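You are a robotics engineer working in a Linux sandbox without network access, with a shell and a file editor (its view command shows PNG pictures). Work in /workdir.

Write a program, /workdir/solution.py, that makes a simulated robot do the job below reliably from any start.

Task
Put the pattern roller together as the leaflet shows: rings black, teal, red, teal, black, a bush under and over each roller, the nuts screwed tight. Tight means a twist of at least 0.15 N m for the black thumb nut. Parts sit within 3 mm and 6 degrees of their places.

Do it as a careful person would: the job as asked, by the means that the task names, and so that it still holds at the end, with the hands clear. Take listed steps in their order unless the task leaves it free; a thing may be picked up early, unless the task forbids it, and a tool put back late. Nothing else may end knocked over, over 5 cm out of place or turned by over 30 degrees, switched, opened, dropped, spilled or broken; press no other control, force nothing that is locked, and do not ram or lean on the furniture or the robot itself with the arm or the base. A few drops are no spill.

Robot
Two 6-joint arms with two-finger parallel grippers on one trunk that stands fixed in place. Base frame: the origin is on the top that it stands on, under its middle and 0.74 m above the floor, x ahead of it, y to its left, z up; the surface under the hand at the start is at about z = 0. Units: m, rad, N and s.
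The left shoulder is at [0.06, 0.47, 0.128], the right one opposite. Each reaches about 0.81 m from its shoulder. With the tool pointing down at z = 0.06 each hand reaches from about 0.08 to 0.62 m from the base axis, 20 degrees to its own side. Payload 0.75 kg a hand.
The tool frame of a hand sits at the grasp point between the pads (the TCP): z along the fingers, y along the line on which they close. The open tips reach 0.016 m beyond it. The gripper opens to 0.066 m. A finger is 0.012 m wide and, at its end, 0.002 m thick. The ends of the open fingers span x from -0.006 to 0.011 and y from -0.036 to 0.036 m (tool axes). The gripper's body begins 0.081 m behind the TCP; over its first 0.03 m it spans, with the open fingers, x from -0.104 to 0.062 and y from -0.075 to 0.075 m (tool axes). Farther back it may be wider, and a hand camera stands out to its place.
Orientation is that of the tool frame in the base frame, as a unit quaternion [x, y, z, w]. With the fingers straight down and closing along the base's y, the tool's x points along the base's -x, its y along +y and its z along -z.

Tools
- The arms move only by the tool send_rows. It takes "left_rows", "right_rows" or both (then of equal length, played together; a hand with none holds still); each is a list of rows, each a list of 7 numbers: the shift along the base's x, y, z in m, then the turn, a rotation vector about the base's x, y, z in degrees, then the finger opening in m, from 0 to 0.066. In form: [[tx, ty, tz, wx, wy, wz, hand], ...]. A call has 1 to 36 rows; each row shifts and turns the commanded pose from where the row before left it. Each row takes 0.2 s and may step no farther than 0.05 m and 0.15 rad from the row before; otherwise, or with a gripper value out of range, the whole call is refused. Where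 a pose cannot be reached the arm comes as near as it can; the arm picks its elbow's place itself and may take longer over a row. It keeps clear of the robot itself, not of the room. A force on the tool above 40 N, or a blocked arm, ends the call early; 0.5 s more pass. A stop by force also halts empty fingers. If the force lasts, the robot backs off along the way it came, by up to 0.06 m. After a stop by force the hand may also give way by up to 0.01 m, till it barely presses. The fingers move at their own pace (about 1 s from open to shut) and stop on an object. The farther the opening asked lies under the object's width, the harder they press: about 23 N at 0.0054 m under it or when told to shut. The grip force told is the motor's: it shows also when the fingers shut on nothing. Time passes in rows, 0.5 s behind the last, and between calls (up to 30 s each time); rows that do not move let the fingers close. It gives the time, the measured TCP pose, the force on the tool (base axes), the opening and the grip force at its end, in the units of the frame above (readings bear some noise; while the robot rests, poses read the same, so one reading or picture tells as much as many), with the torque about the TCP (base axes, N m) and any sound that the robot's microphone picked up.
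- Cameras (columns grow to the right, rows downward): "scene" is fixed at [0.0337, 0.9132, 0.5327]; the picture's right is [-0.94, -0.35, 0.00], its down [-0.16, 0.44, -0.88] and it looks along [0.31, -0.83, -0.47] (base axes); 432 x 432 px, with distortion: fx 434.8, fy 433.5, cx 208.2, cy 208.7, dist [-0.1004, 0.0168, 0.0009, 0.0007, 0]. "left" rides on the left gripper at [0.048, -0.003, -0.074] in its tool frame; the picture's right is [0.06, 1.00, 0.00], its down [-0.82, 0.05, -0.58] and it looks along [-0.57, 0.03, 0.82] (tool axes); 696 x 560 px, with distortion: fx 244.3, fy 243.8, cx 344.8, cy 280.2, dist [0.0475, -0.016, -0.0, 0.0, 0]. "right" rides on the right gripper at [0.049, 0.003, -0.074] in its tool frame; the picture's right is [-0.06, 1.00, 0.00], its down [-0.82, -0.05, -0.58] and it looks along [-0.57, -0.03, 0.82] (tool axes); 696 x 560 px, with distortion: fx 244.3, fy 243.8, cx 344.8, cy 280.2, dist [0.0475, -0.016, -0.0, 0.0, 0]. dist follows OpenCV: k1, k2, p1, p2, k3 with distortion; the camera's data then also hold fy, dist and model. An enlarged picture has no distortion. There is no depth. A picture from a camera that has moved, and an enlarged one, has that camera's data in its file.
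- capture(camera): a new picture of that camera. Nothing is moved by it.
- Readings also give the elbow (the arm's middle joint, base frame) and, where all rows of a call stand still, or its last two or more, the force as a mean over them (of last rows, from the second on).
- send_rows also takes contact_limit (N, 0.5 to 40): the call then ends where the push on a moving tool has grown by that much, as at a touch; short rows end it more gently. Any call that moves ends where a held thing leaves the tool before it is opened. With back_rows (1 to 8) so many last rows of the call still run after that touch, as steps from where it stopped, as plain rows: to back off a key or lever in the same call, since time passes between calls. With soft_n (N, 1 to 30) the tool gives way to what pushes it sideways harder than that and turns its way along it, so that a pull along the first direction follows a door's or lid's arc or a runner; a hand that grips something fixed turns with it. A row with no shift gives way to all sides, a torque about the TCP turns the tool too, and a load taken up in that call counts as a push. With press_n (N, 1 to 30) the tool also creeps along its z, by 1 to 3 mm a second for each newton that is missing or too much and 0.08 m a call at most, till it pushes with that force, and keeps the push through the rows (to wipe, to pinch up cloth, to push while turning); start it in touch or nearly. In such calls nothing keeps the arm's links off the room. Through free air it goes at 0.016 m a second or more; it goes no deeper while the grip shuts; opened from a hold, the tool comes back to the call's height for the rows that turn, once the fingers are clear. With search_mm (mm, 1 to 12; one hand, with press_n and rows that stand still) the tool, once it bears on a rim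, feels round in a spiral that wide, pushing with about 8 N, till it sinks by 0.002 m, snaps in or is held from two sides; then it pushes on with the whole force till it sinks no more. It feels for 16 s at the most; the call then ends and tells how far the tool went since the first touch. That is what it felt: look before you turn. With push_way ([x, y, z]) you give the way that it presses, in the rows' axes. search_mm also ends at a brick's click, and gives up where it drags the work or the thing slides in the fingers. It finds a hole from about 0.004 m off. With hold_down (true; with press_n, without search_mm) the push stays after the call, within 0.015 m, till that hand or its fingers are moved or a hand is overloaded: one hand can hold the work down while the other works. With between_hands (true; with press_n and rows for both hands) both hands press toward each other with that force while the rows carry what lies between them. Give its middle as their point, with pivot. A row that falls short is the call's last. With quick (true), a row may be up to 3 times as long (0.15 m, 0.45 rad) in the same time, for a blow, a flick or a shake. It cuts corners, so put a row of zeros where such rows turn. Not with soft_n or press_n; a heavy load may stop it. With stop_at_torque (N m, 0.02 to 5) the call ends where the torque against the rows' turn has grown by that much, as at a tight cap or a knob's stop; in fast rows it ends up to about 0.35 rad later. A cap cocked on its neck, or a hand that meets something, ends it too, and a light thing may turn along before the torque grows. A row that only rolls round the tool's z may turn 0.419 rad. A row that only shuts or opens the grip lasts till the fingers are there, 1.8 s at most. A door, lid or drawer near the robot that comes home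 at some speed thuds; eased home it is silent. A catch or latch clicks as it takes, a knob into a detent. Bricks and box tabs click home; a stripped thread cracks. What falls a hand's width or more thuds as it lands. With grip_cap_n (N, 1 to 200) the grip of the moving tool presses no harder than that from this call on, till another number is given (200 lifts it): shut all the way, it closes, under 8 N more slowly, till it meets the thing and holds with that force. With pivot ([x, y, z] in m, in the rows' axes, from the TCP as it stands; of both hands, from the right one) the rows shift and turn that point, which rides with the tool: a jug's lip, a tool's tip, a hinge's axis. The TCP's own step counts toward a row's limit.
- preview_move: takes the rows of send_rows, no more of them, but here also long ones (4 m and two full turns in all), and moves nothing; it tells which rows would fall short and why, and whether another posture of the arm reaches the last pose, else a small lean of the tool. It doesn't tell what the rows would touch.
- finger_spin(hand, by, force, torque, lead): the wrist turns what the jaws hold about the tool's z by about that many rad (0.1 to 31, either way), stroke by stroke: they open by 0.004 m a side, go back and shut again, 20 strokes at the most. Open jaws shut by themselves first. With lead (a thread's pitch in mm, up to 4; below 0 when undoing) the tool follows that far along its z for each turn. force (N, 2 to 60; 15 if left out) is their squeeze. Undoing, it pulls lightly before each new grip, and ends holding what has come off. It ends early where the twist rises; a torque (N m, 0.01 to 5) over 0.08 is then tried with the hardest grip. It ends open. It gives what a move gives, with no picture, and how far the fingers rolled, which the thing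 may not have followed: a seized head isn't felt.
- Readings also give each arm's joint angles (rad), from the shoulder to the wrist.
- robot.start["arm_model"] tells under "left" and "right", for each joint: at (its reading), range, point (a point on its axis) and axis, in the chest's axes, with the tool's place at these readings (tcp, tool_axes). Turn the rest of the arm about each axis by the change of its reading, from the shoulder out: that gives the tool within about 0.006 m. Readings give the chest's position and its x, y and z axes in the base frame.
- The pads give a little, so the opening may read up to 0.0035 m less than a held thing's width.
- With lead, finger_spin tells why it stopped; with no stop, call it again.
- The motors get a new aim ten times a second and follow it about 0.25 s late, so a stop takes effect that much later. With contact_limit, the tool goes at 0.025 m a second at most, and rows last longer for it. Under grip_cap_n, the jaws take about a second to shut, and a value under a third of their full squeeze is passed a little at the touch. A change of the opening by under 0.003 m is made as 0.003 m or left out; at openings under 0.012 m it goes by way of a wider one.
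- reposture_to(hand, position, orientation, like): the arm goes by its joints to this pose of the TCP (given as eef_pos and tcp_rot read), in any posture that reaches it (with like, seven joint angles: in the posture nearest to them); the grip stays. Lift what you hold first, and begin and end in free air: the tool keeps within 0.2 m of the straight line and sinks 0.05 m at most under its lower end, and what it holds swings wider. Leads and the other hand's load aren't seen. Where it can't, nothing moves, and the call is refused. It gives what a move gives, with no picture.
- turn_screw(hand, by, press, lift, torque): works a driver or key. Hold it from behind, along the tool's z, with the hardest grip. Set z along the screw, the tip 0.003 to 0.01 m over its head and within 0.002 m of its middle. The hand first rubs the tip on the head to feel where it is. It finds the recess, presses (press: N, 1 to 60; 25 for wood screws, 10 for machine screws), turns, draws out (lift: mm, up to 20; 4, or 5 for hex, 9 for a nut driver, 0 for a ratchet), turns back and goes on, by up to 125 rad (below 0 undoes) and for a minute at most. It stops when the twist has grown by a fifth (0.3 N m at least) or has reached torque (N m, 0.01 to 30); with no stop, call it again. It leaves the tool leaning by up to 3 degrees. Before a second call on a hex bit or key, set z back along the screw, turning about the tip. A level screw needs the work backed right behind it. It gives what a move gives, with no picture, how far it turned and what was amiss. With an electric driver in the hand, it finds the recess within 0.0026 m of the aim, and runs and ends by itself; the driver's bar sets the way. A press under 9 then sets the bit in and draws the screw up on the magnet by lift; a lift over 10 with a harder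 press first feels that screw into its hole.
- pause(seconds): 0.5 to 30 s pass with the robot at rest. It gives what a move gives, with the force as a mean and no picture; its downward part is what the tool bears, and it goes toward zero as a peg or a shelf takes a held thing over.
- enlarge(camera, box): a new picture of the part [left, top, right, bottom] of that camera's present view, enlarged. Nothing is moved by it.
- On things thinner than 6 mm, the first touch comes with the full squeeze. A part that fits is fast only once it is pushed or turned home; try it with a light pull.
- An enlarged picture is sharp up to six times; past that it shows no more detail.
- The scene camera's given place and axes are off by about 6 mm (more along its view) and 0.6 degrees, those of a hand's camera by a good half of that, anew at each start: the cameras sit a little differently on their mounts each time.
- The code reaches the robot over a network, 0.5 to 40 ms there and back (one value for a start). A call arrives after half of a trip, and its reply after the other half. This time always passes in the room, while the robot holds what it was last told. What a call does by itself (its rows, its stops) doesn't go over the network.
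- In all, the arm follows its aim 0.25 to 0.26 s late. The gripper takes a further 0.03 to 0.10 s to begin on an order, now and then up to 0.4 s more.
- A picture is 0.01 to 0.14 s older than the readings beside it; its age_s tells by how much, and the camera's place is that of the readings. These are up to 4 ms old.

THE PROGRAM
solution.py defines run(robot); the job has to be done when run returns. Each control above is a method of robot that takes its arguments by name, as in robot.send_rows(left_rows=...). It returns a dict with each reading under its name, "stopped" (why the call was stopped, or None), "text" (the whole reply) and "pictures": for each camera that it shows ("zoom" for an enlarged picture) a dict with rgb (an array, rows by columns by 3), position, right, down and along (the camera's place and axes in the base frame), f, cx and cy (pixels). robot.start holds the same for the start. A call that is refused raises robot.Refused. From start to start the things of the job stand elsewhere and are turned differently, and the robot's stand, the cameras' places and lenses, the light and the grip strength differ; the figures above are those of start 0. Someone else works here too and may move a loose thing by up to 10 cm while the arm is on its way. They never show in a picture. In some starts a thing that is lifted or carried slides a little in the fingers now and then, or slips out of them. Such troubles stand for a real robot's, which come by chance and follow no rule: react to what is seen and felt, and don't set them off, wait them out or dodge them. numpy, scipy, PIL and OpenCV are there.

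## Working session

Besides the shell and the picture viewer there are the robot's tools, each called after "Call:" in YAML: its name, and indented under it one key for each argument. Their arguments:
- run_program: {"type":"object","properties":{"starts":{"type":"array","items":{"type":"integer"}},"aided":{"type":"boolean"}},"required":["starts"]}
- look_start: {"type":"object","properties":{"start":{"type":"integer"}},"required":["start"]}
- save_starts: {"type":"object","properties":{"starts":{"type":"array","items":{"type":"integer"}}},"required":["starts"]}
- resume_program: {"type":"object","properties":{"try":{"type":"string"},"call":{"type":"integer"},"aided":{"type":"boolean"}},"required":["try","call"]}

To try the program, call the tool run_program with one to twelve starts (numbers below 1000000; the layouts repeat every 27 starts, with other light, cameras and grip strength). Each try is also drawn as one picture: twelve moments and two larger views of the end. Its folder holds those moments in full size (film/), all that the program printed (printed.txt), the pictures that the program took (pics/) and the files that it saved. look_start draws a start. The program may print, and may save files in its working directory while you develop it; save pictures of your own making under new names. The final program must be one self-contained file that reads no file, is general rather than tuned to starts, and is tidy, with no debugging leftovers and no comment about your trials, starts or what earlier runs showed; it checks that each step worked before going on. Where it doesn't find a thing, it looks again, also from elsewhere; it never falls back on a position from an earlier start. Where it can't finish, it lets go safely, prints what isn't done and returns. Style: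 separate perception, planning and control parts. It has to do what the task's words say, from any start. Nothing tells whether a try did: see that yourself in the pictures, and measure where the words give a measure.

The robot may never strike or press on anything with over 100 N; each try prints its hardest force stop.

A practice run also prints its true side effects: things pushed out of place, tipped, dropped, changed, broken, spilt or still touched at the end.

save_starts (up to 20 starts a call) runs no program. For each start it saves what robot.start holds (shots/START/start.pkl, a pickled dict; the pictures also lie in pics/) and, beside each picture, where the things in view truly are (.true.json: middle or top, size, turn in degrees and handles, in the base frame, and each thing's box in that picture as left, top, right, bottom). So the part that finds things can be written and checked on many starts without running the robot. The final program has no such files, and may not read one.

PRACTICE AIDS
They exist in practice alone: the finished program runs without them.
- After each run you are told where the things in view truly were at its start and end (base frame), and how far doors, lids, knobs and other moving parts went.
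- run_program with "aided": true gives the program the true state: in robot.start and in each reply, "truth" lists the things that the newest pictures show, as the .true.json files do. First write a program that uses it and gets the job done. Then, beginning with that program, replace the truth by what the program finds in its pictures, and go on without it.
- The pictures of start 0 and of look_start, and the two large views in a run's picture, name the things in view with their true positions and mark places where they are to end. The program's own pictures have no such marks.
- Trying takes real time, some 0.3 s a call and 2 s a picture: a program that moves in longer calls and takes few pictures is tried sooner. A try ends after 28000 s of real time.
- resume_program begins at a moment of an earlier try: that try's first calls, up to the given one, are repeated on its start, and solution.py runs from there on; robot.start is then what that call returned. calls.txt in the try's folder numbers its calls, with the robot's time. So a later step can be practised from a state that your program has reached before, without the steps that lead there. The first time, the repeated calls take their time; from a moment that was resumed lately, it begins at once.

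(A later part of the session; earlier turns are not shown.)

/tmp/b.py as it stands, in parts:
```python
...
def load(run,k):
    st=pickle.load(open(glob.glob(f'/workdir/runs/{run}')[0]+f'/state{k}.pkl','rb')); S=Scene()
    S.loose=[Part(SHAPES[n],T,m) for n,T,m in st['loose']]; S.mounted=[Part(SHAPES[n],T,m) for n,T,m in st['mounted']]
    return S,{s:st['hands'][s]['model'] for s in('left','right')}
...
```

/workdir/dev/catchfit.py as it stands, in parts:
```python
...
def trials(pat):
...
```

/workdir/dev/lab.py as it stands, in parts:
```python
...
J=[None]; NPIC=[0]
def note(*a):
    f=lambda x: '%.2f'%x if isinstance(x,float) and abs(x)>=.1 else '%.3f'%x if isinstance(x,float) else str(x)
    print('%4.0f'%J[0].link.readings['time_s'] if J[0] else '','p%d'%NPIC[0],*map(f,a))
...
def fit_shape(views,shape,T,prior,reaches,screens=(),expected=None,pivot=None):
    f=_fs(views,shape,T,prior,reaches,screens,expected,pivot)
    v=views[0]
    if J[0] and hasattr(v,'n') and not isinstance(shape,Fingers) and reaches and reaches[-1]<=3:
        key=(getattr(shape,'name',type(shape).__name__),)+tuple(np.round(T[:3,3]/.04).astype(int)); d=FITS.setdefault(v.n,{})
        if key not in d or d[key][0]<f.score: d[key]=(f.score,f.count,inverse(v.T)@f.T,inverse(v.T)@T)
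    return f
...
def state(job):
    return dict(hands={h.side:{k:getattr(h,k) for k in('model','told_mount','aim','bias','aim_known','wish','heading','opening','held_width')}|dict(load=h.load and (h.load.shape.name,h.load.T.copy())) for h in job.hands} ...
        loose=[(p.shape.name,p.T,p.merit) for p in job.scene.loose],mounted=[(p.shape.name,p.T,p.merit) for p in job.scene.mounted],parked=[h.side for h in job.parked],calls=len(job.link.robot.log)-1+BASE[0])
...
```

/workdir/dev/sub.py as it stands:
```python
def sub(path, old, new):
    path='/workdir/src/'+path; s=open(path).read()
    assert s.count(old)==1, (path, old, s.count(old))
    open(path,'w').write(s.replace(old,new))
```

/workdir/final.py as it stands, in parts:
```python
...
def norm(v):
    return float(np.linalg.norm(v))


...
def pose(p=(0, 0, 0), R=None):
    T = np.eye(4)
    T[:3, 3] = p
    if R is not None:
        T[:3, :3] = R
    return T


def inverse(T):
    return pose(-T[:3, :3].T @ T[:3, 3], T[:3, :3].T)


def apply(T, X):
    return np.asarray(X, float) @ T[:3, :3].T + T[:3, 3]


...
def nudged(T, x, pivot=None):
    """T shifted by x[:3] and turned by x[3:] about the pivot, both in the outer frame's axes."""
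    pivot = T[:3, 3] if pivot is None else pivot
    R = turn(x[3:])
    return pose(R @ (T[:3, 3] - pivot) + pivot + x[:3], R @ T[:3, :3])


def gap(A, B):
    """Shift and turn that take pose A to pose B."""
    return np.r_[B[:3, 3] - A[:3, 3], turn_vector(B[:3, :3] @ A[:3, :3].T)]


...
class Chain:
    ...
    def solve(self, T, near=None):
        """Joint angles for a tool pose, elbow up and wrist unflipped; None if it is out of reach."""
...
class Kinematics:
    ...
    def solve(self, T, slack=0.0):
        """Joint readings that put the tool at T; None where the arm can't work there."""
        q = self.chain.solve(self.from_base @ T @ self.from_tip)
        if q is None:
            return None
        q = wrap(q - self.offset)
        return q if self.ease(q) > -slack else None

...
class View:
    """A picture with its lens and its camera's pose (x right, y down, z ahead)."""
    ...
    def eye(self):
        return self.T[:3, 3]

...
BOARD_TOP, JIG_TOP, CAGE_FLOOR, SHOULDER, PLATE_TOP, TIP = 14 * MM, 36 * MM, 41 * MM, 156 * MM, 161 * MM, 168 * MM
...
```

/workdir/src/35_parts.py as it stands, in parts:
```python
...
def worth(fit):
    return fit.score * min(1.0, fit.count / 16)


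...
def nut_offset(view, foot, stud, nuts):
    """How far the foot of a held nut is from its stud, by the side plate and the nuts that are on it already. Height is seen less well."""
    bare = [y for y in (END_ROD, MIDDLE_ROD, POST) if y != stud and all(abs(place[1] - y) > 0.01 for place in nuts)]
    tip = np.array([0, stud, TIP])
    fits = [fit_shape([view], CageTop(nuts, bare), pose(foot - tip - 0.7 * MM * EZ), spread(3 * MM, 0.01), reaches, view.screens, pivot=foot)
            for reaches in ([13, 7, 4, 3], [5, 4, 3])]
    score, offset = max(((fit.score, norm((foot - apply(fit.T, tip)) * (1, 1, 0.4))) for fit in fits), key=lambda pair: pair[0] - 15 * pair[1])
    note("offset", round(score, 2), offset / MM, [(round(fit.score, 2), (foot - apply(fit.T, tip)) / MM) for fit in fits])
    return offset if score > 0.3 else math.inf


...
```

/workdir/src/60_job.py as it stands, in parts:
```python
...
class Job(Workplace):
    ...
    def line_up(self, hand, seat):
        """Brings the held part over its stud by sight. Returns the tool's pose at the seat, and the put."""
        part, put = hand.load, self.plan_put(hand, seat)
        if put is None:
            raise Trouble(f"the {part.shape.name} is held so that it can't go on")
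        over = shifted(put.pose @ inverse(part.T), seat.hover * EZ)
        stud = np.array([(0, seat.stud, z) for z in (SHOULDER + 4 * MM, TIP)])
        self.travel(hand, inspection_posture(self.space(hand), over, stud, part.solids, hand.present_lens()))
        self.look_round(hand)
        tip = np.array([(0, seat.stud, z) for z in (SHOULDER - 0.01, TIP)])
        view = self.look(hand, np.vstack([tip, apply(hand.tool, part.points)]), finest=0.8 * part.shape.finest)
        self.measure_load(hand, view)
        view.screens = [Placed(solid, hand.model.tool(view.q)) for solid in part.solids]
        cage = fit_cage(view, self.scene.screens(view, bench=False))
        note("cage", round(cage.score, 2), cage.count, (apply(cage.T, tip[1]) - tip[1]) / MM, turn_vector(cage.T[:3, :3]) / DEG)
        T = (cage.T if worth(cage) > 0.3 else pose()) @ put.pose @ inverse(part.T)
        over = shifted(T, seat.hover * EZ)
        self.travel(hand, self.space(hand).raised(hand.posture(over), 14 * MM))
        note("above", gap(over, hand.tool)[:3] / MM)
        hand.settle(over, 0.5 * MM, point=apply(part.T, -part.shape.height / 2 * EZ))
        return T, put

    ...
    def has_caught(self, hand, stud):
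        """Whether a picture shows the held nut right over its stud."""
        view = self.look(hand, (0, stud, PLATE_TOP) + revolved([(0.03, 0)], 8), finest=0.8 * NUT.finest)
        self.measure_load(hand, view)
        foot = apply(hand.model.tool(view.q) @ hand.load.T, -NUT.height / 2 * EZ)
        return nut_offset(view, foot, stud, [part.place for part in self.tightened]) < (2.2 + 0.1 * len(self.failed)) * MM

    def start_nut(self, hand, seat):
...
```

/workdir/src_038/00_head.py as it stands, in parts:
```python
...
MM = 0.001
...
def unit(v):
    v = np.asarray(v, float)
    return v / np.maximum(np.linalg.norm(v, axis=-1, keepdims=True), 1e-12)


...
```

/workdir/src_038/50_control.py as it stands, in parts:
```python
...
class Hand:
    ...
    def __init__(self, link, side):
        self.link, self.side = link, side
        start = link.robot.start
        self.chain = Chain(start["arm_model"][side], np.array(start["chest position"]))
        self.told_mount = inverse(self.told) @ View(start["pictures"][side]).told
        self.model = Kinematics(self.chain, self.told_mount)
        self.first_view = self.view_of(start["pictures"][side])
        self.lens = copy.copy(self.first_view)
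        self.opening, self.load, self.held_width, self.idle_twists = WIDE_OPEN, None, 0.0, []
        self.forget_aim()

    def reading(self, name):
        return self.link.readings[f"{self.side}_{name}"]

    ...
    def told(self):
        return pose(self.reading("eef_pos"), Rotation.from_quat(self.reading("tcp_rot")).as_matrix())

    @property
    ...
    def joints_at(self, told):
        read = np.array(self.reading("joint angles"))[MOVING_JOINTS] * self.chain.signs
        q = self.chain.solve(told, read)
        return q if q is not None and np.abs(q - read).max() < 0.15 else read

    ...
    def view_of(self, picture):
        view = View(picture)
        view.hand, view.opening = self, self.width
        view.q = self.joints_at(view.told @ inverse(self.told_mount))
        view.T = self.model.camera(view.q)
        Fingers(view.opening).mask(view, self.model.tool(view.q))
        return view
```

```bash
cd /workdir; cat > /tmp/reg3.py <<'E'
import sys; sys.path.insert(0,'/workdir/dev')
from catchfit import *
R=trials('043'); np.set_printoptions(precision=1)
for d in R:
    if d['k']<2:
        v=d['V'][d['n']-1]; P=v['T']@inverse(v['mount'])@v['load'][1]
        print(d['run'][-2:],d['side'][0],d['stud'],d['k'],'kin foot on',apply(P,-NUT.height/2*EZ)/MM-(0,d['stud'],0),'onk',d['onk'],'cage',d['cage'],'true on',d['on'],'held',v['load'][1][:3,3]/MM)
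E
python /tmp/reg3.py; grep -n "class Kinematics" -A75 src/10_arm.py
```

```text
50 l 0 0 kin foot on [ -0.2   0.4 169.2] onk [0.1, -1.1, 7.7] cage [-0.3  0.2  0.3] true on [0.0, 0.0, 177.0, 0] held [0.1 0.2 6.8]
50 l 0 1 kin foot on [  0.    2.  169.9] onk [0.2, 0.0, 8.6] cage [-0.5  1.   0.5] true on [0.0, 3.0, 178.0, 1] held [1.  0.2 6.4]
50 l 53 0 kin foot on [  0.1   2.7 170.3] onk [-0.2, 0.8, 8.9] cage [0.  0.7 0.4] true on [0.0, 2.8, 178.0, 1] held [1.  0.  9.1]
50 r -53 0 kin foot on [  1.1   0.2 172. ] onk [1.0, 0.2, 9.9] cage [-0.6 -0.3  1.3] true on [0.0, 0.2, 178.0, 1] held [-1.4  0.1  8.8]
50 r -53 1 kin foot on [ -0.   -0.9 172.6] onk [-0.1, 0.0, 10.6] cage [-0.5 -1.   0.9] true on [0.0, 0.2, 178.0, 0] held [-1.8  0.1 10.5]
t6 l 0 0 kin foot on [ -1.7   0.5 171. ] onk [-0.6, -1.2, 9.0] cage [-0.5  0.8  0.8] true on [-1.0, 0.0, 178.0, 1] held [0.4 0.  8.5]
66 l 0 0 kin foot on [ -0.9   0.7 169. ] onk [0.2, -0.3, 7.8] cage [-0.4  1.5  0.3] true on [0.0, 0.0, 177.0, 0] held [-0.5  0.2  7.3]
66 l 0 1 kin foot on [ -0.4   0.6 168.8] onk [0.3, -0.8, 7.6] cage [-0.3  1.7  0.5] true on [0.0, 0.0, 177.0, 0] held [-0.4  0.1  7. ]
66 l 53 0 kin foot on [ -0.1   0.4 169.1] onk [0.7, -0.9, 7.4] cage [0.1 1.5 0.6] true on [0.0, -0.3, 177.0, 0] held [0.8 0.1 7.4]
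66 l 53 1 kin foot on [ -0.3   1.6 168.6] onk [0.9, -0.3, 6.9] cage [-0.3  1.6  0.7] true on [0.0, -0.3, 177.0, 0] held [0.6 0.1 7.5]
66 r -53 0 kin foot on [ -1.6   1.4 170.1] onk [-0.2, 1.0, 8.4] cage [-0.8  0.3  1.3] true on [-2.0, 2.2, 178.0, 1] held [0.1 0.1 7.9]
66 r -53 1 kin foot on [ -0.1  -0.5 169.8] onk [1.4, 0.3, 8.1] cage [-0.9 -0.8  1.1] true on [0.0, 0.2, 178.0, 0] held [0.  0.1 8. ]
70 l 0 0 kin foot on [ -0.9   0.9 169. ] onk [0.9, -0.5, 7.2] cage [-0.6  0.6  0.5] true on [0.0, 0.0, 177.0, 0] held [0.2 0.2 8. ]
70 l 0 1 kin foot on [ -2.    2.1 170. ] onk [-0.2, -0.2, 8.4] cage [-0.4  1.5  0.3] true on [-1.0, 1.0, 178.0, 0] held [1.  0.3 7.9]
70 l 53 0 kin foot on [ -1.    1.  168.8] onk [0.4, 0.9, 7.9] cage [-0.  -1.1 -0.2] true on [0.0, -0.3, 177.0, 0] held [-0.   0.2  9. ]
70 l 53 1 kin foot on [ -0.7   0.2 168.7] onk [1.6, -2.5, 6.9] cage [-0.9  1.3  0.6] true on [0.0, -0.3, 177.0, 0] held [0.5 0.2 8.8]
70 r -53 0 kin foot on [ -1.3   1.1 170.5] onk [-0.1, 0.9, 8.5] cage [-0.8 -0.2  1. ] true on [-3.0, 2.2, 178.0, 1] held [-0.3  0.1  9.3]
70 r -53 1 kin foot on [  0.5  -0.5 170.3] onk [1.4, -0.1, 8.5] cage [-0.3 -1.   1.2] true on [-1.0, 0.2, 178.0, 0] held [-1.   0.1  9.3]
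74 l 0 0 kin foot on [ -0.3  -0.3 169.8] onk [-0.3, -0.5, 8.5] cage [-0.7  0.1  0.6] true on [0.0, 0.0, 177.0, 0] held [-1.9  0.1  7.9]
74 l 0 1 kin foot on [ -0.2  -0.1 170.4] onk [-0.7, -0.6, 9.0] cage [-0.3  0.5  0.5] true on [0.0, 0.0, 177.0, 0] held [-1.1 -0.1  7.8]
74 l 53 0 kin foot on [  0.    0.7 169.3] onk [-0.7, -0.4, 7.9] cage [-0.2  0.6  0.4] true on [0.0, -0.3, 177.0, 0] held [-2.2 -0.1  6.5]
74 l 53 1 kin foot on [ -0.8  -1.8 168. ] onk [-1.5, -2.2, 6.9] cage [-0.1  0.3  0.2] true on [-1.0, -0.3, 177.0, 0] held [-0.8 -0.2  3.9]
74 r -53 0 kin foot on [  1.   -0.2 169.7] onk [0.8, 0.3, 7.6] cage [-0.8 -0.1  1.1] true on [0.0, 0.2, 178.0, 0] held [0.1 0.1 8.3]
74 r -53 1 kin foot on [  1.   -0.6 170. ] onk [0.2, 0.2, 8.0] cage [-0.2 -0.5  0.8] true on [1.0, 0.2, 178.0, 0] held [-0.5 -0.   8.7]
83 l 0 0 kin foot on [ -0.4   0.4 170.6] onk [-0.7, -1.1, 9.5] cage [-0.5  0.7  0.2] true on [0.0, 0.0, 177.0, 0] held [-1.4  0.3  8.7]
83 l 0 1 kin foot on [ -0.8   0.7 169.4] onk [-1.2, -1.2, 7.9] cage [-0.6  1.3  0.5] true on [-1.0, 0.0, 177.0, 0] held [-0.8  0.   9.7]
83 l 53 0 kin foot on [ -0.3   0.7 169.7] onk [-1.1, -1.3, 8.2] cage [-0.3  0.9  0.4] true on [0.0, -0.3, 177.0, 0] held [-1.9  0.1  6.9]
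83 l 53 1 kin foot on [ -0.1  -0.5 170.2] onk [-1.2, -2.0, 9.0] cage [0.  0.7 0.3] true on [0.0, -0.3, 177.0, 0] held [-1.2 -0.   6.7]
83 r -53 0 kin foot on [  1.7  -0.3 169.9] onk [0.3, 0.4, 8.0] cage [-0.  -0.5  0.9] true on [0.0, 0.2, 178.0, 0] held [-0.2  0.   8. ]
83 r -53 1 kin foot on [  0.7  -0.9 170. ] onk [-0.3, 0.7, 8.3] cage [-0.1 -1.2  1. ] true on [0.0, 0.2, 178.0, 0] held [-0.5  0.1  7.8]
78:class Kinematics:
79-    """Where the tool truly is for given joint readings. It learns from measured camera poses."""
80-
81-    DOUBT = np.r_[0.01, 0.03, 0.04, 0.05, 0.05, 0.09, 30 * MM, 30 * MM, 6 * MM, 0.012, 0.012, 0.1,
82-                  [1.5 * MM] * 3, [0.007] * 3]
83-    UNMODELLED = np.linalg.inv(spread(0.9 * MM, 0.003))
84-    LEAST_BEND, LEAST_PITCH, LEAST_MARGIN = 0.16, 0.3, 0.04
85-
86-    def __init__(self, chain, mount):
87-        self.chain, self.mount = chain, mount
88-        self.restart(pose())
89-
90-    def restart(self, stand):
91-        """Forgets what was learnt. stand is the robot's base in the world."""
92-        self.stand, self.samples = stand, []
93-        self.covariance = np.diag(self.DOUBT ** 2)
94-        self.set_errors(np.zeros(18))
95-
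96-    def set_errors(self, errors):
97-        self.errors, self.offset = errors, errors[:6]
98-        self.base = nudged(self.stand, errors[6:12], apply(self.stand, self.chain.shoulder))
99-        self.tip = nudged(pose(), errors[12:])
100-        self.from_base, self.from_tip = inverse(self.base), inverse(self.tip)
101-
102-    def tool(self, q):
103-        return self.base @ self.chain.forward(q + self.offset) @ self.tip
104-
105-    def camera(self, q):
106-        return self.tool(q) @ self.mount
107-
108-    def links(self, q):
109-        """The shoulder, the elbow, the wrist and the tool's pose."""
110-        elbow, wrist, T = self.chain.links(q + self.offset)
111-        return (*apply(self.base, [self.chain.shoulder, elbow, wrist]), self.base @ T @ self.tip)
112-
113-    def solve(self, T, slack=0.0):
114-        """Joint readings that put the tool at T; None where the arm can't work there."""
115-        q = self.chain.solve(self.from_base @ T @ self.from_tip)
116-        if q is None:
117-            return None
118-        q = wrap(q - self.offset)
119-        return q if self.ease(q) > -slack else None
120-
121-    def ease(self, q):
122-        """How far a posture is from the joints' ends, a stretched elbow and a straight wrist."""
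123-        bend = q[2] + min(self.offset[2], 0) - self.chain.lean
124-        return min(self.chain.margin(q) - self.LEAST_MARGIN, bend - self.LEAST_BEND, q[4] - self.LEAST_PITCH)
125-
126-    def slopes(self, q):
127-        """How the camera's pose changes with each error."""
128-        points, axes = self.chain.axes(q + self.offset)
129-        points, axes, T = apply(self.base, points), axes @ self.base[:3, :3].T, self.tool(q)
130-        eye, R = apply(T, self.mount[:3, 3]), T[:3, :3]
131-        J = np.zeros((6, 18))
132-        J[:3, :6], J[3:, :6] = np.cross(axes, eye - points).T, axes.T
133-        J[:, 6:12] = np.eye(6)
134-        J[:3, 9:12] = -skew(eye - points[0])
135-        J[:3, 12:15], J[:3, 15:], J[3:, 15:] = R, -skew(eye - T[:3, 3]) @ R, R
136-        return J
137-
138-    def doubt(self, q):
139-        """Covariance of the camera's pose."""
140-        J = self.slopes(q)
141-        return J @ self.covariance @ J.T + self.UNMODELLED
142-
143-    def learn(self, q, camera, information):
144-        weight = np.linalg.inv(np.linalg.inv(information + spread(0.05, 0.3)) + self.UNMODELLED)
145-        self.samples.append((q, camera, weight))
146-        for _ in range(3 if len(self.samples) < 8 else 1):
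147-            H = np.diag(self.DOUBT ** -2.0)
148-            pull = -H @ self.errors
149-            for at, seen, W in self.samples:
150-                J, miss = self.slopes(at), gap(self.camera(at), seen)
151-                if len(self.samples) > 5:
152-                    W = W / (1 + miss @ W @ miss / 25)
153-                H, pull = H + J.T @ W @ J, pull + J.T @ W @ miss
```

```bash
cd /workdir; cat dev/probe.py | head -60; ls runs/043_start70 | head -30; grep -n "class View" -A40 src/20_fit.py | head -70
```

```text
import time, pickle, numpy as np
from scipy.spatial.transform import Rotation as Rot
np.set_printoptions(precision=4, suppress=True, linewidth=170)
class Log:
    def __init__(s, robot):
        s.r=robot; s.log=[]; s.start=robot.start; s.last=robot.start; s.Refused=robot.Refused
        s.log.append(('start',{},{k:v for k,v in robot.start.items() if k!='pictures'},{c:{k:v for k,v in p.items() if k!='rgb'} for c,p in robot.start.get('pictures',{}).items()},0))
    def __getattr__(s,name):
        def f(**kw):
            t=time.time()
            r=getattr(s.r,name)(**kw)
            s.log.append((name,kw,{k:v for k,v in r.items() if k!='pictures'},{c:{k:v for k,v in p.items() if k!='rgb'} for c,p in r.get('pictures',{}).items()},time.time()-t))
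            if 'left_eef_pos' in r or 'right_eef_pos' in r: s.last={**s.last,**r}
            return r
        return f
    def save(s):
        pickle.dump(s.log,open('log.pkl','wb'))

DOWN=np.array([[-1.,0,0],[0,1,0],[0,0,-1]])
def Rz(d): return Rot.from_euler('z',d,degrees=True).as_matrix()
def Ry(d): return Rot.from_euler('y',d,degrees=True).as_matrix()
def Rx(d): return Rot.from_euler('x',d,degrees=True).as_matrix()
def tool(yaw=0,pitch=0,roll=0):
    "pitch>0: fingers point forward (away from camera side)"
    return Rz(yaw)@Ry(-pitch)@Rx(roll)@DOWN
class Arm:
    def __init__(s,L,side):
        s.L=L; s.side=side; s.p,s.R=s.read(); s.w=L.last[side+'_width']; s.w=min(s.w,0.066)
    def read(s):
        r=s.L.last
        return np.array(r[s.side+'_eef_pos']),Rot.from_quat(r[s.side+'_tcp_rot']).as_matrix()
    def rows(s,p,R,w=None,step=0.04,astep=0.14,n=None):
        p=np.array(p,float); w=s.w if w is None else w
        dv=Rot.from_matrix(R@s.R.T).as_rotvec(); dp=p-s.p
        n=n or int(max(1,np.ceil(np.linalg.norm(dp)/step),np.ceil(np.linalg.norm(dv)/astep)))
        s.p,s.R,s.w=p,R,w
        return [[*map(float,dp/n),*map(float,np.degrees(dv/n)),float(w)]]*n
    def send(s,rows,**kw):
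        while rows:
            r=s.L.send_rows(**{s.side+'_rows':rows[:36]},**kw); rows=rows[36:]
            if r['stopped']: print('STOPPED',s.side,r['stopped']); break
        return r
    def go(s,p,R=None,w=None,step=0.04,n=None,**kw):
        r=s.send(s.rows(p,s.R if R is None else R,w,step,n=n),**kw)
        pp,RR=s.read()
        print(s.side,'t',r['time_s'],'cmd',s.p,'err mm',(pp-s.p)*1000,'deg',np.degrees(Rot.from_matrix(RR@s.R.T).as_rotvec()).round(2),'F',r[s.side+'_wrist_force'],'w',r[s.side+'_width'])
        return r
    def cam(s):
        P=s.L.start['pictures'][s.side]; r=s.L.start
        p0=np.array(r[s.side+'_eef_pos']);R0=Rot.from_quat(r[s.side+'_tcp_rot']).as_matrix()
        p,R=s.read()
        C=np.c_[P['right'],P['down'],P['along']]
        return p+R@R0.T@(P['position']-p0),R@R0.T@C,P
    def zoom(s,X,z):
        c,C,P=s.cam(); v=C.T@(np.array(X)-c); x=v[:2]/v[2]; r2=x@x
        x=x*(1+P['dist'][0]*r2+P['dist'][1]*r2*r2); u=P['f']*x+[P['cx'],P['cy']]
        hw,hh=348/z,280/z
        u=np.clip(u,[hw,hh],[696-hw,560-hh])
        return s.L.enlarge(camera=s.side,box=[int(u[0]-hw),int(u[1]-hh),int(u[0]+hw),int(u[1]+hh)])
    def shot(s): return s.L.capture(camera=s.side)
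calls.txt
film
film.png
first.pkl
log.pkl
out.txt
pics
printed.txt
solution.py
state0.pkl
state1.pkl
state10.pkl
state11.pkl
state12.pkl
state13.pkl
state14.pkl
state2.pkl
state3.pkl
state4.pkl
state5.pkl
state6.pkl
state7.pkl
state8.pkl
state9.pkl
state_end.pkl
views.pkl
122:class View:
123-    """A picture with its lens and its camera's pose (x right, y down, z ahead)."""
124-
125-    def __init__(self, picture, T=None):
126-        self.rgb = np.ascontiguousarray(picture["rgb"][..., :3])
127-        self.focal = np.array([picture["f"], picture.get("fy", picture["f"])], float)
128-        self.middle = np.array([picture["cx"], picture["cy"]], float)
129-        self.bend = np.array(picture.get("dist", (0, 0))[:2], float)
130-        self.size = np.array(self.rgb.shape[1::-1])
131-        axes = np.c_[picture["right"], picture["down"], picture["along"]]
132-        self.told = pose(picture["position"], Rotation.from_matrix(axes).as_matrix())
133-        self.T = self.told if T is None else T
134-        self.log = np.log(cv2.GaussianBlur(self.rgb.astype(np.float32), (0, 0), 0.8) + 14)
135-        self.free, self.screens, self.trust_cues = np.ones(self.rgb.shape[:2], np.uint8), [], True
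136-
137-    @property
138-    def eye(self):
139-        return self.T[:3, 3]
140-
141-    def project(self, X):
142-        v = (X - self.eye) @ self.T[:3, :3]
143-        x = v[..., :2] / np.maximum(v[..., 2:], 1e-4)
144-        r2 = np.minimum((x * x).sum(-1, keepdims=True), 4.0)
145-        return x * (1 + self.bend[0] * r2 + self.bend[1] * r2 * r2) * self.focal + self.middle
146-
147-    def ray(self, uv):
148-        x = bent = (np.asarray(uv, float) - self.middle) / self.focal
149-        for _ in range(5):
150-            r2 = (x * x).sum(-1, keepdims=True)
151-            x = bent / (1 + self.bend[0] * r2 + self.bend[1] * r2 * r2)
152-        return unit(np.concatenate([x, np.ones_like(x[..., :1])], -1)) @ self.T[:3, :3].T
153-
154-    def on_level(self, uv, z):
155-        d = self.ray(uv)
156-        return self.eye + d * (z - self.eye[2]) / np.minimum(d[..., 2:], -1e-3)
157-
158-    def pixel_size(self, X):
159-        return max(float((X - self.eye) @ self.T[:3, 2]), 0.02) / self.focal[0]
160-
161-    def shows(self, uv, margin=3):
162-        """Which pixels lie in the picture and aren't covered by the hand."""
```

```bash
cd /workdir; cat > /tmp/mnt.py <<'E'
import pickle,sys,numpy as np
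from scipy.spatial.transform import Rotation as Rot
np.set_printoptions(precision=2,suppress=True,linewidth=170)
L=pickle.load(open(sys.argv[1]+'/log.pkl','rb')); last={}
k=0
for name,kw,r,pics,_ in L:
    last.update(r)
    for c,p in pics.items():
        side=kw.get('camera',c)
        if side!='left' or (name not in('start','capture','enlarge')): continue
        R=Rot.from_quat(last[side+'_tcp_rot']).as_matrix(); t=np.array(last[side+'_eef_pos'])
        C=np.c_[p['right'],p['down'],p['along']]; m=R.T@(np.array(p['position'])-t); rv=Rot.from_matrix(R.T@C).as_rotvec()
        if name=='start': m0,R0=m,R.T@C; print(list(r.keys()),p['position'],p['right'],t,last[side+'_tcp_rot'])
        k+=1
        if k<6 or k%7==0: print(name,'has readings' if side+'_eef_pos' in r else 'none',(m-m0)*1e3,np.degrees(Rot.from_matrix(R0.T@R.T@C).as_rotvec()),'toolx',R[:,0])
E
python /tmp/mnt.py runs/043_start70;  python /tmp/mnt.py runs/043_start74 | tail -12
```

```text
['stopped', 'text', 'time_s', 'left_eef_pos', 'left_tcp_rot', 'left_wrist_force', 'left_torque', 'left_width', 'left_finger_force', 'left_joint angles', 'left_elbow', 'right_eef_pos', 'right_tcp_rot', 'right_wrist_force', 'right_torque', 'right_width', 'right_finger_force', 'right_joint angles', 'right_elbow', 'chest position', 'chest axes', 'truth', 'arm_model'] [0.26 0.28 0.35] [-0.06  1.    0.01] [0.31 0.28 0.27] [0.0, 1.0, 0.006, -0.007]
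start has readings [0. 0. 0.] [ 0. -0.  0.] toolx [-1.   -0.    0.01]
capture none [-0.06  0.24 -0.36] [-0.05  0.   -0.05] toolx [-1. -0. -0.]
capture none [-0.44 -0.53 -0.32] [-0.09  0.01  0.01] toolx [-0.81  0.59 -0.01]
capture none [-0.28  0.6   0.19] [-0.01  0.1   0.05] toolx [-0.71 -0.68  0.19]
capture none [-1.47 -0.8  -0.33] [-0.13  0.01  0.01] toolx [-0.07  0.96 -0.28]
capture none [-0.    0.24  0.03] [ 0.02  0.04 -0.03] toolx [-0.94 -0.06  0.33]
enlarge none [-1.82 -0.96 -0.18] [-0.1   0.01 -0.13] toolx [-0.27  0.71 -0.65]
enlarge none [-1.9   0.67  0.13] [-0.06  0.09 -0.09] toolx [-0.14 -0.77 -0.62]
enlarge none [-1.14  0.66 -0.51] [ 0.01 -0.01 -0.07] toolx [-0.62 -0.63 -0.47]
enlarge none [-1.2   0.61 -0.46] [-0.02  0.08 -0.03] toolx [-0.72 -0.51 -0.47]
enlarge none [-0.61 -0.87  0.07] [-0.12  0.03  0.03] toolx [-0.33  0.94 -0.02]
enlarge none [-1.8   0.95 -0.5 ] [ 0.05  0.13 -0.03] toolx [ 0.76 -0.65  0.09]
enlarge none [-0.82 -0.8   0.16] [-0.13 -0.   -0.03] toolx [-0.32  0.95 -0.01]
enlarge none [-1.52 -0.67 -0.54] [-0.04  0.05 -0.1 ] toolx [-0.7   0.32 -0.64]
enlarge none [-0.23 -0.41  0.12] [-0.05  0.04 -0.03] toolx [-0.75  0.64  0.14]
enlarge none [-1.7  -0.46 -0.08] [-0.13  0.05 -0.03] toolx [0.65 0.76 0.  ]
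enlarge none [-0.94  0.17 -0.47] [-0.13  0.09 -0.09] toolx [-0.84 -0.38 -0.39]
enlarge none [-2.04  0.77 -0.14] [-0.1   0.05 -0.04] toolx [ 0.79 -0.61  0.03]
enlarge none [-1.08  1.12  0.07] [-0.1   0.18  0.11] toolx [ 0.06 -1.    0.  ]
capture none [-0.76  1.19 -0.08] [-0.09  0.15  0.05] toolx [ 0.05 -1.    0.06]
capture none [-0.86  1.08 -0.06] [-0.11  0.03  0.03] toolx [ 0.07 -1.    0.01]
enlarge none [-1.62  0.71 -0.23] [-0.07  0.13 -0.06] toolx [ 0.79 -0.61 -0.  ]
enlarge none [-1.03  1.29 -0.12] [ 0.06  0.09 -0.06] toolx [ 0.09 -1.    0.03]
enlarge none [-0.36 -0.86  0.45] [-0.09  0.04 -0.05] toolx [-0.56  0.83 -0.02]
capture none [-1.01  1.03  0.03] [-0.1   0.12  0.03] toolx [ 0.07 -1.    0.03]
enlarge none [-1.65  0.67 -0.46] [-0.09  0.11 -0.06] toolx [ 0.82 -0.57  0.01]
enlarge none [-0.97  1.28 -0.16] [ 0.02  0.04 -0.07] toolx [ 0.07 -1.    0.02]
capture none [-0.93  1.13 -0.13] [ 0.01  0.01 -0.05] toolx [ 0.07 -1.    0.07]
capture none [-1.3   1.15 -0.24] [-0.01  0.12 -0.04] toolx [ 0.09 -0.95 -0.3 ]
capture none [-0.71  1.41 -0.29] [-0.02 -0.02 -0.03] toolx [-0.44 -0.89  0.04]
capture none [-0.15  0.07 -0.35] [-0.02  0.03 -0.05] toolx [-1.   -0.07  0.  ]
enlarge none [-0.12  0.92 -0.41] [-0.02  0.13 -0.02] toolx [-0.08 -0.89  0.45]
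capture none [-2.47  0.27 -0.01] [-0.11 -0.02  0.01] toolx [ 0.91  0.32 -0.25]
capture none [-1.84  1.16 -0.03] [ 0.    0.01 -0.01] toolx [ 0.35 -0.78 -0.52]
capture none [ 0.33 -1.14  0.04] [0.08 0.04 0.15] toolx [ 0.15 -0.9   0.42]
enlarge none [-0.06 -0.76 -0.16] [ 0.02 -0.02  0.19] toolx [-0.01 -1.    0.01]
capture none [-0.1  -0.91  0.05] [0.03 0.08 0.07] toolx [-0.01 -1.    0.01]
capture none [-0.16 -1.06 -0.1 ] [0.08 0.07 0.23] toolx [-0.01 -1.    0.02]
capture none [-0.39 -1.25 -0.07] [0.1  0.09 0.13] toolx [-0.02 -1.   -0.05]
enlarge none [ 0.2  -1.33  0.13] [0.08 0.06 0.1 ] toolx [ 0.79 -0.61  0.01]
capture none [ 0.27 -0.48  0.19] [-0.05  0.    0.07] toolx [-0.7   0.59 -0.4 ]
capture none [-0.31 -0.96 -0.02] [ 0.09 -0.    0.15] toolx [-0.02 -1.    0.02]
capture none [ 0.54 -0.47 -0.2 ] [-0.01  0.03  0.04] toolx [-0.59 -0.57  0.58]
capture none [ 0.74 -0.28  0.12] [ 0.02 -0.01  0.04] toolx [-0.71  0.71  0.04]
capture none [ 1.02 -1.02  0.63] [-0.02  0.11  0.12] toolx [0.47 0.79 0.4 ]
capture none [ 0.4  -1.24 -0.22] [0.05 0.03 0.22] toolx [ 0.86  0.48 -0.18]
```

```bash
cd /workdir; cat > /tmp/mnt2.py <<'E'
import pickle,sys,glob,numpy as np
from scipy.spatial.transform import Rotation as Rot
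np.set_printoptions(precision=2,suppress=True,linewidth=170)
for d in sorted(glob.glob('runs/04[123]_start*'))[:14]:
  try: L=pickle.load(open(d+'/log.pkl','rb'))
  except Exception: continue
  for S in('left','right'):
    last={}; P=[]; prev=None
    for name,kw,r,pics,_ in L:
        last.update(r)
        if name in('start','capture','enlarge'):
          for c,p in pics.items():
            if kw.get('camera',c)!=S: continue
            R=Rot.from_quat(last[S+'_tcp_rot']).as_matrix(); t=np.array(last[S+'_eef_pos']); C=np.c_[p['right'],p['down'],p['along']]
            P.append((R,t,Rot.from_matrix(C).as_matrix(),np.array(p['position']),prev))
        else: prev=name
    A=np.vstack([np.c_[R,-np.eye(3)] for R,*_ in P]); y=np.concatenate([c-t for R,t,C,c,_ in P])
    x=np.linalg.lstsq(A,y,rcond=None)[0]; res=(y-A@x).reshape(-1,3)*1e3
    M=Rot.from_matrix([R.T@C for R,t,C,*_ in P]); rr=np.degrees((M.mean().inv()*M).as_rotvec())
    n=np.linalg.norm(res,axis=1)
    print(d[5:],S,len(P),'m',x[:3]*1e3,'b',x[3:]*1e3,'res',res.std(0),'max %.2f'%n.max(),P[n.argmax()][4],'rot',rr.std(0),'max %.2f'%np.abs(rr).max())
E
python /tmp/mnt2.py
```

```text
041_start38 left 144 m [ 47.97  -2.87 -74.6 ] b [ 0.77 -0.19 -0.97] res [0.17 0.18 0.29] max 2.39 reposture_to rot [0.06 0.06 0.06] max 0.41
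041_start38 right 67 m [ 48.01   2.88 -74.49] b [-0.11 -0.47  0.45] res [0.19 0.18 0.25] max 1.64 send_rows rot [0.09 0.05 0.05] max 0.54
041_start42 left 163 m [ 45.47  -2.74 -70.96] b [ 0.72  0.14 -0.96] res [0.17 0.19 0.23] max 1.09 reposture_to rot [0.05 0.06 0.05] max 0.23
041_start42 right 88 m [ 47.97   2.91 -74.63] b [ 0.11 -0.49  0.52] res [0.17 0.2  0.14] max 1.00 send_rows rot [0.06 0.07 0.07] max 0.29
041_start46 left 168 m [ 47.96  -2.88 -74.53] b [-0.9   0.33 -1.33] res [0.19 0.2  0.18] max 0.96 reposture_to rot [0.06 0.06 0.06] max 0.44
041_start46 right 81 m [ 47.97   2.87 -74.76] b [0.27 0.65 0.78] res [0.16 0.19 0.25] max 1.11 send_rows rot [0.05 0.05 0.05] max 0.15
041_start50 left 211 m [ 47.95  -2.88 -74.64] b [ 0.44 -0.57 -0.86] res [0.16 0.2  0.38] max 4.53 send_rows rot [0.08 0.07 0.07] max 0.27
041_start50 right 125 m [ 47.97   2.87 -74.63] b [-0.42 -0.3   0.46] res [0.14 0.16 0.19] max 0.64 send_rows rot [0.08 0.06 0.07] max 0.19
041_start57 left 121 m [ 47.94  -2.87 -74.6 ] b [ 0.47 -0.43 -0.75] res [0.21 0.18 0.21] max 0.96 send_rows rot [0.05 0.05 0.05] max 0.17
041_start57 right 73 m [ 47.96   2.89 -74.63] b [-0.26 -0.29  0.38] res [0.16 0.16 0.14] max 0.48 send_rows rot [0.06 0.04 0.05] max 0.15
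041_start62 left 141 m [ 47.98  -2.87 -74.6 ] b [-0.3   0.54 -0.77] res [0.18 0.18 0.22] max 1.51 send_rows rot [0.07 0.07 0.05] max 0.25
041_start62 right 111 m [ 47.95   2.9  -74.63] b [0.4  0.21 0.44] res [0.18 0.2  0.23] max 0.78 send_rows rot [0.06 0.06 0.05] max 0.21
042_start0 left 100 m [ 47.92  -2.88 -74.63] b [-0.37 -0.63 -0.93] res [0.19 0.22 0.21] max 0.80 send_rows rot [0.06 0.05 0.05] max 0.16
042_start0 right 69 m [ 48.8    2.95 -74.01] b [-0.41  0.22  0.49] res [0.17 0.26 0.24] max 1.39 send_rows rot [0.07 0.07 0.06] max 0.32
042_start12 left 127 m [ 47.95  -2.87 -74.75] b [-0.35  0.46 -0.61] res [0.2  0.2  0.34] max 1.75 send_rows rot [0.07 0.08 0.07] max 0.36
042_start12 right 71 m [ 47.95   2.83 -74.62] b [0.3  0.21 0.44] res [0.2  0.25 0.34] max 1.65 send_rows rot [0.09 0.08 0.08] max 0.30
042_start2 left 153 m [ 47.94  -2.86 -74.61] b [ 0.63 -0.22 -0.82] res [0.19 0.21 0.28] max 1.41 send_rows rot [0.05 0.06 0.06] max 0.23
042_start2 right 78 m [ 48.03   2.88 -74.63] b [-0.12 -0.42  0.53] res [0.18 0.18 0.23] max 0.77 send_rows rot [0.05 0.06 0.06] max 0.17
042_start50 left 95 m [ 47.99  -2.92 -74.58] b [ 0.44 -0.61 -0.95] res [0.19 0.25 0.34] max 1.49 send_rows rot [0.08 0.08 0.09] max 0.34
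042_start50 right 45 m [ 47.98   2.86 -74.48] b [-0.35 -0.34  0.33] res [0.24 0.2  0.24] max 1.24 send_rows rot [0.1  0.08 0.08] max 0.35
042_start6 left 158 m [ 47.96  -2.89 -74.74] b [ 0.83  0.31 -1.04] res [0.2  0.21 0.29] max 1.25 send_rows rot [0.11 0.08 0.08] max 0.39
042_start6 right 69 m [ 48.05   2.91 -74.75] b [ 0.21 -0.63  0.79] res [0.16 0.26 0.4 ] max 2.58 send_rows rot [0.1  0.09 0.07] max 0.23
042_start8 left 118 m [ 47.98  -2.85 -74.82] b [ 0.81 -0.06 -0.8 ] res [0.21 0.22 0.28] max 1.36 send_rows rot [0.07 0.07 0.07] max 0.33
042_start8 right 58 m [ 48.     2.88 -74.84] b [-0.   -0.51  0.75] res [0.17 0.17 0.21] max 0.93 send_rows rot [0.06 0.06 0.06] max 0.25
043_start50 left 263 m [ 47.96  -2.88 -74.62] b [ 0.42 -0.57 -0.94] res [0.17 0.19 0.23] max 1.39 send_rows rot [0.08 0.08 0.07] max 0.26
043_start50 right 146 m [ 48.01   2.89 -74.61] b [-0.41 -0.28  0.45] res [0.16 0.18 0.16] max 0.65 send_rows rot [0.08 0.08 0.06] max 0.19
043_start6 left 161 m [ 47.89  -2.89 -74.64] b [ 0.85  0.3  -1.17] res [0.17 0.21 0.19] max 1.20 send_rows rot [0.11 0.08 0.08] max 0.35
043_start6 right 64 m [ 48.02   2.86 -74.53] b [ 0.23 -0.56  0.52] res [0.16 0.16 0.2 ] max 0.82 send_rows rot [0.1  0.1  0.08] max 0.26
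```

```bash
cd /workdir; cat > /tmp/m.py <<'E'
import sys; sys.path.insert(0,'/workdir/dev')
from catchfit import *
R=trials('043'); np.set_printoptions(precision=1)
for d in R:
    if d['miss'] or d['after'][2]>177.5 or np.hypot(*d['after'][:2])>1.6:
        s=unit(d['eye']-(0,d['stud']*MM,TIP)); b=max(d['fits'],key=lambda f:f[0]-.015*norm(f[1:]*(1,1,.4))); flat=b[1:]-s*b[3]/s[2]
        print(d['run'][-2:],d['n'],d['side'][0],d['stud'],'AB'[d['k']%2],d['hover'],d['on'],d['after'],d['off'],'flat %.1f'%norm(flat),'st',d['st'])
E
python /tmp/m.py; sed -n 1,182p src/00_head.py | grep -n "def nudged" -A10;  grep -n "def gap" -A5 src/00_head.py
```

```text
50 139 l 0 A [0.0, 3.0, 181.0, 1] [0.0, 3.0, 178.0, 1] [2.0, 5.0, 178.0, 2] 4.88 flat 4.4 st [2.6, 3.0, 7.7]
50 191 l 53 A [0.0, 2.8, 182.0, 0] [0.0, 2.8, 178.0, 1] [3.0, 5.8, 178.0, 1] 1.88 flat 1.6 st [3.8, 4.0, 11.8]
t6 123 l 0 A [-1.0, 2.0, 182.0, 4] [-1.0, 0.0, 178.0, 1] [-1.0, 1.0, 178.0, 2] 1.7 flat 0.9 st [-0.5, 2.4, 11.6]
66 156 l 0 A [0.0, 2.0, 182.0, 1] [-1.0, 0.0, 178.0, 6] [-2.0, 0.0, 177.0, 1] 1.69 flat 0.9 st [-3.0, 0.2, 8.5]
70 126 l 0 B [-2.0, 2.0, 183.0, 1] [-1.0, 1.0, 178.0, 0] [-2.0, 0.0, 177.0, 1] 1.71 flat 1.0 st [-1.0, -0.2, 9.4]
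70 131 l 0 A [-1.0, 1.0, 183.0, 1] [-2.0, 2.0, 178.0, 0] [2.0, 4.0, 178.0, 1] 3.98 flat 3.9 st [3.9, 3.3, 9.9]
70 141 l 0 A [-2.0, 3.0, 182.0, 0] [-2.0, 2.0, 178.0, 1] [2.0, 5.0, 178.0, 1] 3.95 flat 4.5 st [3.9, 4.2, 10.3]
70 146 l 0 B [-2.0, 2.0, 183.0, 1] [-2.0, 3.0, 178.0, 0] [0.0, 3.0, 178.0, 1] 2.64 flat 2.4 st [1.9, 3.0, 10.0]
70 246 r -53 A [-1.0, -0.8, 180.0, 0] [-3.0, 2.2, 178.0, 1] [-3.0, 0.2, 181.0, 0] 1.25 flat 1.4 st [-1.5, 0.8, 14.4]
83 137 l 0 A [1.0, 2.0, 183.0, 0] [0.0, 3.0, 178.0, 1] [1.0, 4.0, 178.0, 2] 4.72 flat 4.3 st [1.5, 1.8, 11.9]
95:def nudged(T, x, pivot=None):
96-    """T shifted by x[:3] and turned by x[3:] about the pivot, both in the outer frame's axes."""
97-    pivot = T[:3, 3] if pivot is None else pivot
98-    R = turn(x[3:])
99-    return pose(R @ (T[:3, 3] - pivot) + pivot + x[:3], R @ T[:3, :3])
100-
101-
102-def gap(A, B):
103-    """Shift and turn that take pose A to pose B."""
104-    return np.r_[B[:3, 3] - A[:3, 3], turn_vector(B[:3, :3] @ A[:3, :3].T)]
105-
102:def gap(A, B):
103-    """Shift and turn that take pose A to pose B."""
104-    return np.r_[B[:3, 3] - A[:3, 3], turn_vector(B[:3, :3] @ A[:3, :3].T)]
105-
106-
107-def spread(shift, rotation):
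```

```bash
cd /workdir; cat > /tmp/m2.py <<'E'
import sys; sys.path.insert(0,'/workdir/dev')
from catchfit import *
R=trials('043'); np.set_printoptions(precision=1)
out=[]
for d in R:
    v=d['V'][d['n']]; nxt=d['V'].get(d['n']+1); held=nxt['load'][1] if nxt and nxt['load'] else v['load'][1]
    k=apply(v['T']@inverse(v['mount'])@held,-NUT.height/2*EZ)/MM-(0,d['stud'],TIP/MM)
    s=unit(d['eye']-(0,d['stud']*MM,TIP)); b=max(d['fits'],key=lambda f:f[0]-.015*norm(f[1:]*(1,1,.4))); flat=b[1:]-s*b[3]/s[2]
    out.append((norm(k[:2]),d['side'][0],d['miss'],k,norm(flat),d['after'],norm((k[:2]+flat[:2])/2),d['run'][-2:],d['n']))
for o in sorted(out,key=lambda o:-o[0])[:16]: print('%.1f'%o[0],o[1],'MISS' if o[2] else '    ',o[3],'flat %.1f'%o[4],o[5],'mean %.1f'%o[6],o[7:])
print(np.percentile([o[0] for o in out if not o[2]],(50,80,90,95,100)),np.percentile([o[6] for o in out if not o[2]],(50,80,90,95,100)),[round(o[6],1) for o in out if o[2]])
print([ (o[3],o[7:]) for o in out if o[2]]); print(np.percentile([o[3][2] for o in out if not o[2]],(0,10,50,90,100)))
E
python /tmp/m2.py
```

```text
6.6 l MISS [4.  5.3 2.7] flat 1.6 [3.0, 5.8, 178.0, 1] mean 3.4 ('50', 191)
5.0 l MISS [3.1 4.  3.2] flat 4.5 [2.0, 5.0, 178.0, 1] mean 2.3 ('70', 141)
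4.4 l MISS [2.4 3.7 2.9] flat 4.4 [2.0, 5.0, 178.0, 2] mean 4.4 ('50', 139)
4.1 l MISS [1.4 3.9 1.7] flat 4.3 [1.0, 4.0, 178.0, 2] mean 4.2 ('83', 137)
4.1 l MISS [1.5 3.8 2.6] flat 3.9 [2.0, 4.0, 178.0, 1] mean 4.0 ('70', 131)
3.9 l      [-2.2  3.2  2.8] flat 0.9 [-1.0, 1.0, 178.0, 2] mean 1.7 ('t6', 123)
3.4 l      [-2.2  2.5 -1.3] flat 0.3 [-1.0, 0.8, 176.0, 1] mean 1.6 ('70', 207)
2.9 r MISS [-2.9  0.2  5.7] flat 1.4 [-3.0, 0.2, 181.0, 0] mean 1.4 ('70', 246)
2.9 l MISS [0.7 2.8 2.9] flat 2.4 [0.0, 3.0, 178.0, 1] mean 2.6 ('70', 146)
2.7 l      [-2.6  0.6  1.4] flat 0.9 [-2.0, 0.0, 177.0, 1] mean 0.9 ('66', 156)
2.3 r      [2.  1.2 3.9] flat 0.7 [1.0, 0.2, 177.0, 1] mean 0.9 ('50', 264)
2.2 l      [-1.6  1.6  0.9] flat 0.8 [-1.0, 0.0, 177.0, 1] mean 0.8 ('66', 136)
2.2 l      [-2.1  0.7  1.9] flat 1.0 [-2.0, 0.0, 177.0, 1] mean 0.6 ('70', 126)
2.1 r      [1.8 1.1 2.7] flat 1.9 [0.0, 0.2, 177.0, 0] mean 0.9 ('50', 249)
1.8 l      [-0.5  1.8  1.1] flat 1.8 [0.0, 0.8, 176.0, 1] mean 0.7 ('70', 192)
1.8 r      [-1.7 -0.3  1.8] flat 1.7 [-1.0, 0.2, 177.0, 1] mean 1.7 ('70', 256)
[0.9 1.3 1.9 2.3 3.9] [0.7 1.1 1.3 1.5 1.9] [4.4, 3.4, 4.0, 2.3, 2.6, 1.4, 4.2]
[(array([2.4, 3.7, 2.9]), ('50', 139)), (array([4. , 5.3, 2.7]), ('50', 191)), (array([1.5, 3.8, 2.6]), ('70', 131)), (array([3.1, 4. , 3.2]), ('70', 141)), (array([0.7, 2.8, 2.9]), ('70', 146)), (array([-2.9,  0.2,  5.7]), ('70', 246)), (array([1.4, 3.9, 1.7]), ('83', 137))]
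[-1.3  0.1  1.3  2.1  3.9]
```

```bash
cd /workdir; cp -r src src_043; cat > /tmp/ed.py <<'E'
import sys; sys.path.insert(0,'/workdir/dev')
from sub import sub
sub('35_parts.py','''    """How far the foot of a held nut is from its stud, by the side plate and the nuts that are on it already. Height is seen less well."""
''','''    """How far a view shows the foot of a held nut beside its stud, by the side plate and the nuts that are on it already."""
''')
sub('35_parts.py','''    tip = np.array([0, stud, TIP])
    fits = [fit_shape([view], CageTop''','''    tip, sight = np.array([0, stud, TIP]), (view.eye - foot) / (view.eye - foot)[2]
    fits = [fit_shape([view], CageTop''')
sub('35_parts.py','''    score, offset = max(((fit.score, norm((foot - apply(fit.T, tip)) * (1, 1, 0.4))) for fit in fits), key=lambda pair: pair[0] - 15 * pair[1])
''','''    misses = [(fit.score, foot - apply(fit.T, tip)) for fit in fits]
    score, offset = max(((score, norm(miss - miss[2] * sight)) for score, miss in misses), key=lambda pair: pair[0] - 15 * pair[1])
''')
sub('60_job.py','''        """Whether a picture shows the held nut right over its stud."""''','''        """Whether the held nut is right over its stud, by the arm's joints and by a picture."""''')
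sub('60_job.py','''        return nut_offset(view, foot, stud, [part.place for part in self.tightened]) < (2.2 + 0.1 * len(self.failed)) * MM
''','''        offsets = norm(foot[:2] - (0, stud)), nut_offset(view, foot, stud, [part.place for part in self.tightened])
        note("offsets", np.array(offsets) / MM, (foot - (0, stud, TIP)) / MM)
        return np.mean(offsets) < (2.1 + 0.1 * len(self.failed)) * MM
''')
sub('60_job.py','''        T = (cage.T if worth(cage) > 0.3 else pose()) @ put.pose @ inverse(part.T)
''','''        trust = (worth(cage) > 0.3) * (0.3 if seat.screwed else 1.0)  # the side plate hides most of the cage
        T = nudged(pose(), trust * gap(pose(), cage.T)) @ put.pose @ inverse(part.T)
''')
sub('50_control.py','''        self.told_mount = inverse(self.told) @ View(start["pictures"][side]).told
''','''        self.misreading, self.evidence = np.zeros(6), 0.05 * np.eye(6)
        self.told_mount = inverse(self.told) @ View(start["pictures"][side]).told
''')
sub('50_control.py','''        return pose(self.reading("eef_pos"), Rotation.from_quat(self.reading("tcp_rot")).as_matrix())
''','''        R = Rotation.from_quat(self.reading("tcp_rot")).as_matrix()
        return pose(self.reading("eef_pos") + np.c_[R, np.eye(3)] @ self.misreading, R)

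    def reconcile(self, told):
        """The tool's place is read with a steady error that its camera's is free of. Each picture tells more of that error."""
        slopes, miss = np.c_[told[:3, :3], np.eye(3)], np.clip(told[:3, 3] - self.told[:3, 3], -1.5 * MM, 1.5 * MM)
        self.evidence = self.evidence + slopes.T @ slopes
        self.misreading = self.misreading + np.linalg.solve(self.evidence, slopes.T @ miss)
''')
sub('50_control.py','''        view.q = self.joints_at(view.told @ inverse(self.told_mount))
''','''        told = view.told @ inverse(self.told_mount)
        self.reconcile(told)
        view.q = self.joints_at(told)
''')
E
python /tmp/ed.py; sed -i "s/for k in('model','told_mount',/for k in('model','misreading','evidence','told_mount',/" dev/lab.py
cat > /tmp/rls.py <<'E'
import pickle,sys,glob,numpy as np
from scipy.spatial.transform import Rotation as Rot
np.set_printoptions(precision=2,suppress=True,linewidth=170)
for d in sorted(glob.glob('runs/04[13]_start*'))[:8]:
  L=pickle.load(open(d+'/log.pkl','rb'))
  for S in('left','right'):
    last={}; x=np.zeros(6); H=.05*np.eye(6); m0=None; E=[]; E0=[]
    for name,kw,r,pics,_ in L:
        last.update(r)
        if name in('start','capture','enlarge'):
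          for c,p in pics.items():
            if kw.get('camera',c)!=S: continue
            R=Rot.from_quat(last[S+'_tcp_rot']).as_matrix(); t=np.array(last[S+'_eef_pos']); C=Rot.from_matrix(np.c_[p['right'],p['down'],p['along']]).as_matrix(); c=np.array(p['position'])
            if m0 is None: m0=R.T@(c-t); M0=R.T@C
            Rt=C@M0.T; tt=c-Rt@m0; J=np.c_[Rt,np.eye(3)]; miss=tt-t-np.c_[R,np.eye(3)]@x; E.append(np.linalg.norm(miss)); E0.append(np.linalg.norm(tt-t))
            H+=J.T@J; x+=np.linalg.solve(H,J.T@np.clip(miss,-.0015,.0015))
    print(d[5:],S,'before',np.percentile(E0[12:],(50,90))*1e3,'after',np.percentile(E[12:],(50,90))*1e3,'early',np.percentile(E[12:25],(50,90))*1e3)
E
python /tmp/rls.py; python dev/build.py
```

```text
041_start38 left before [1.   1.75] after [0.29 0.48] early [0.3  0.54]
041_start38 right before [1.08 1.44] after [0.28 0.48] early [0.26 0.38]
041_start42 left before [1.03 1.67] after [0.26 0.5 ] early [0.37 0.91]
041_start42 right before [0.62 1.01] after [0.27 0.45] early [0.22 0.54]
041_start46 left before [1.38 2.3 ] after [0.29 0.47] early [0.19 0.37]
041_start46 right before [0.93 1.47] after [0.28 0.49] early [0.31 0.96]
041_start50 left before [0.84 1.54] after [0.28 0.48] early [0.35 0.56]
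041_start50 right before [0.45 0.74] after [0.27 0.44] early [0.27 0.55]
041_start57 left before [0.72 1.14] after [0.28 0.51] early [0.35 0.61]
041_start57 right before [0.54 0.76] after [0.23 0.41] early [0.25 0.41]
041_start62 left before [0.9  1.44] after [0.26 0.46] early [0.29 0.38]
041_start62 right before [0.78 1.19] after [0.28 0.61] early [0.43 0.77]
043_start50 left before [1.07 1.72] after [0.28 0.47] early [0.35 0.64]
043_start50 right before [0.54 0.86] after [0.24 0.41] early [0.23 0.38]
043_start6 left before [1.32 2.08] after [0.28 0.53] early [0.29 0.64]
043_start6 right before [1.14 1.77] after [0.24 0.45] early [0.23 0.49]
lines 2594 longest 146
```

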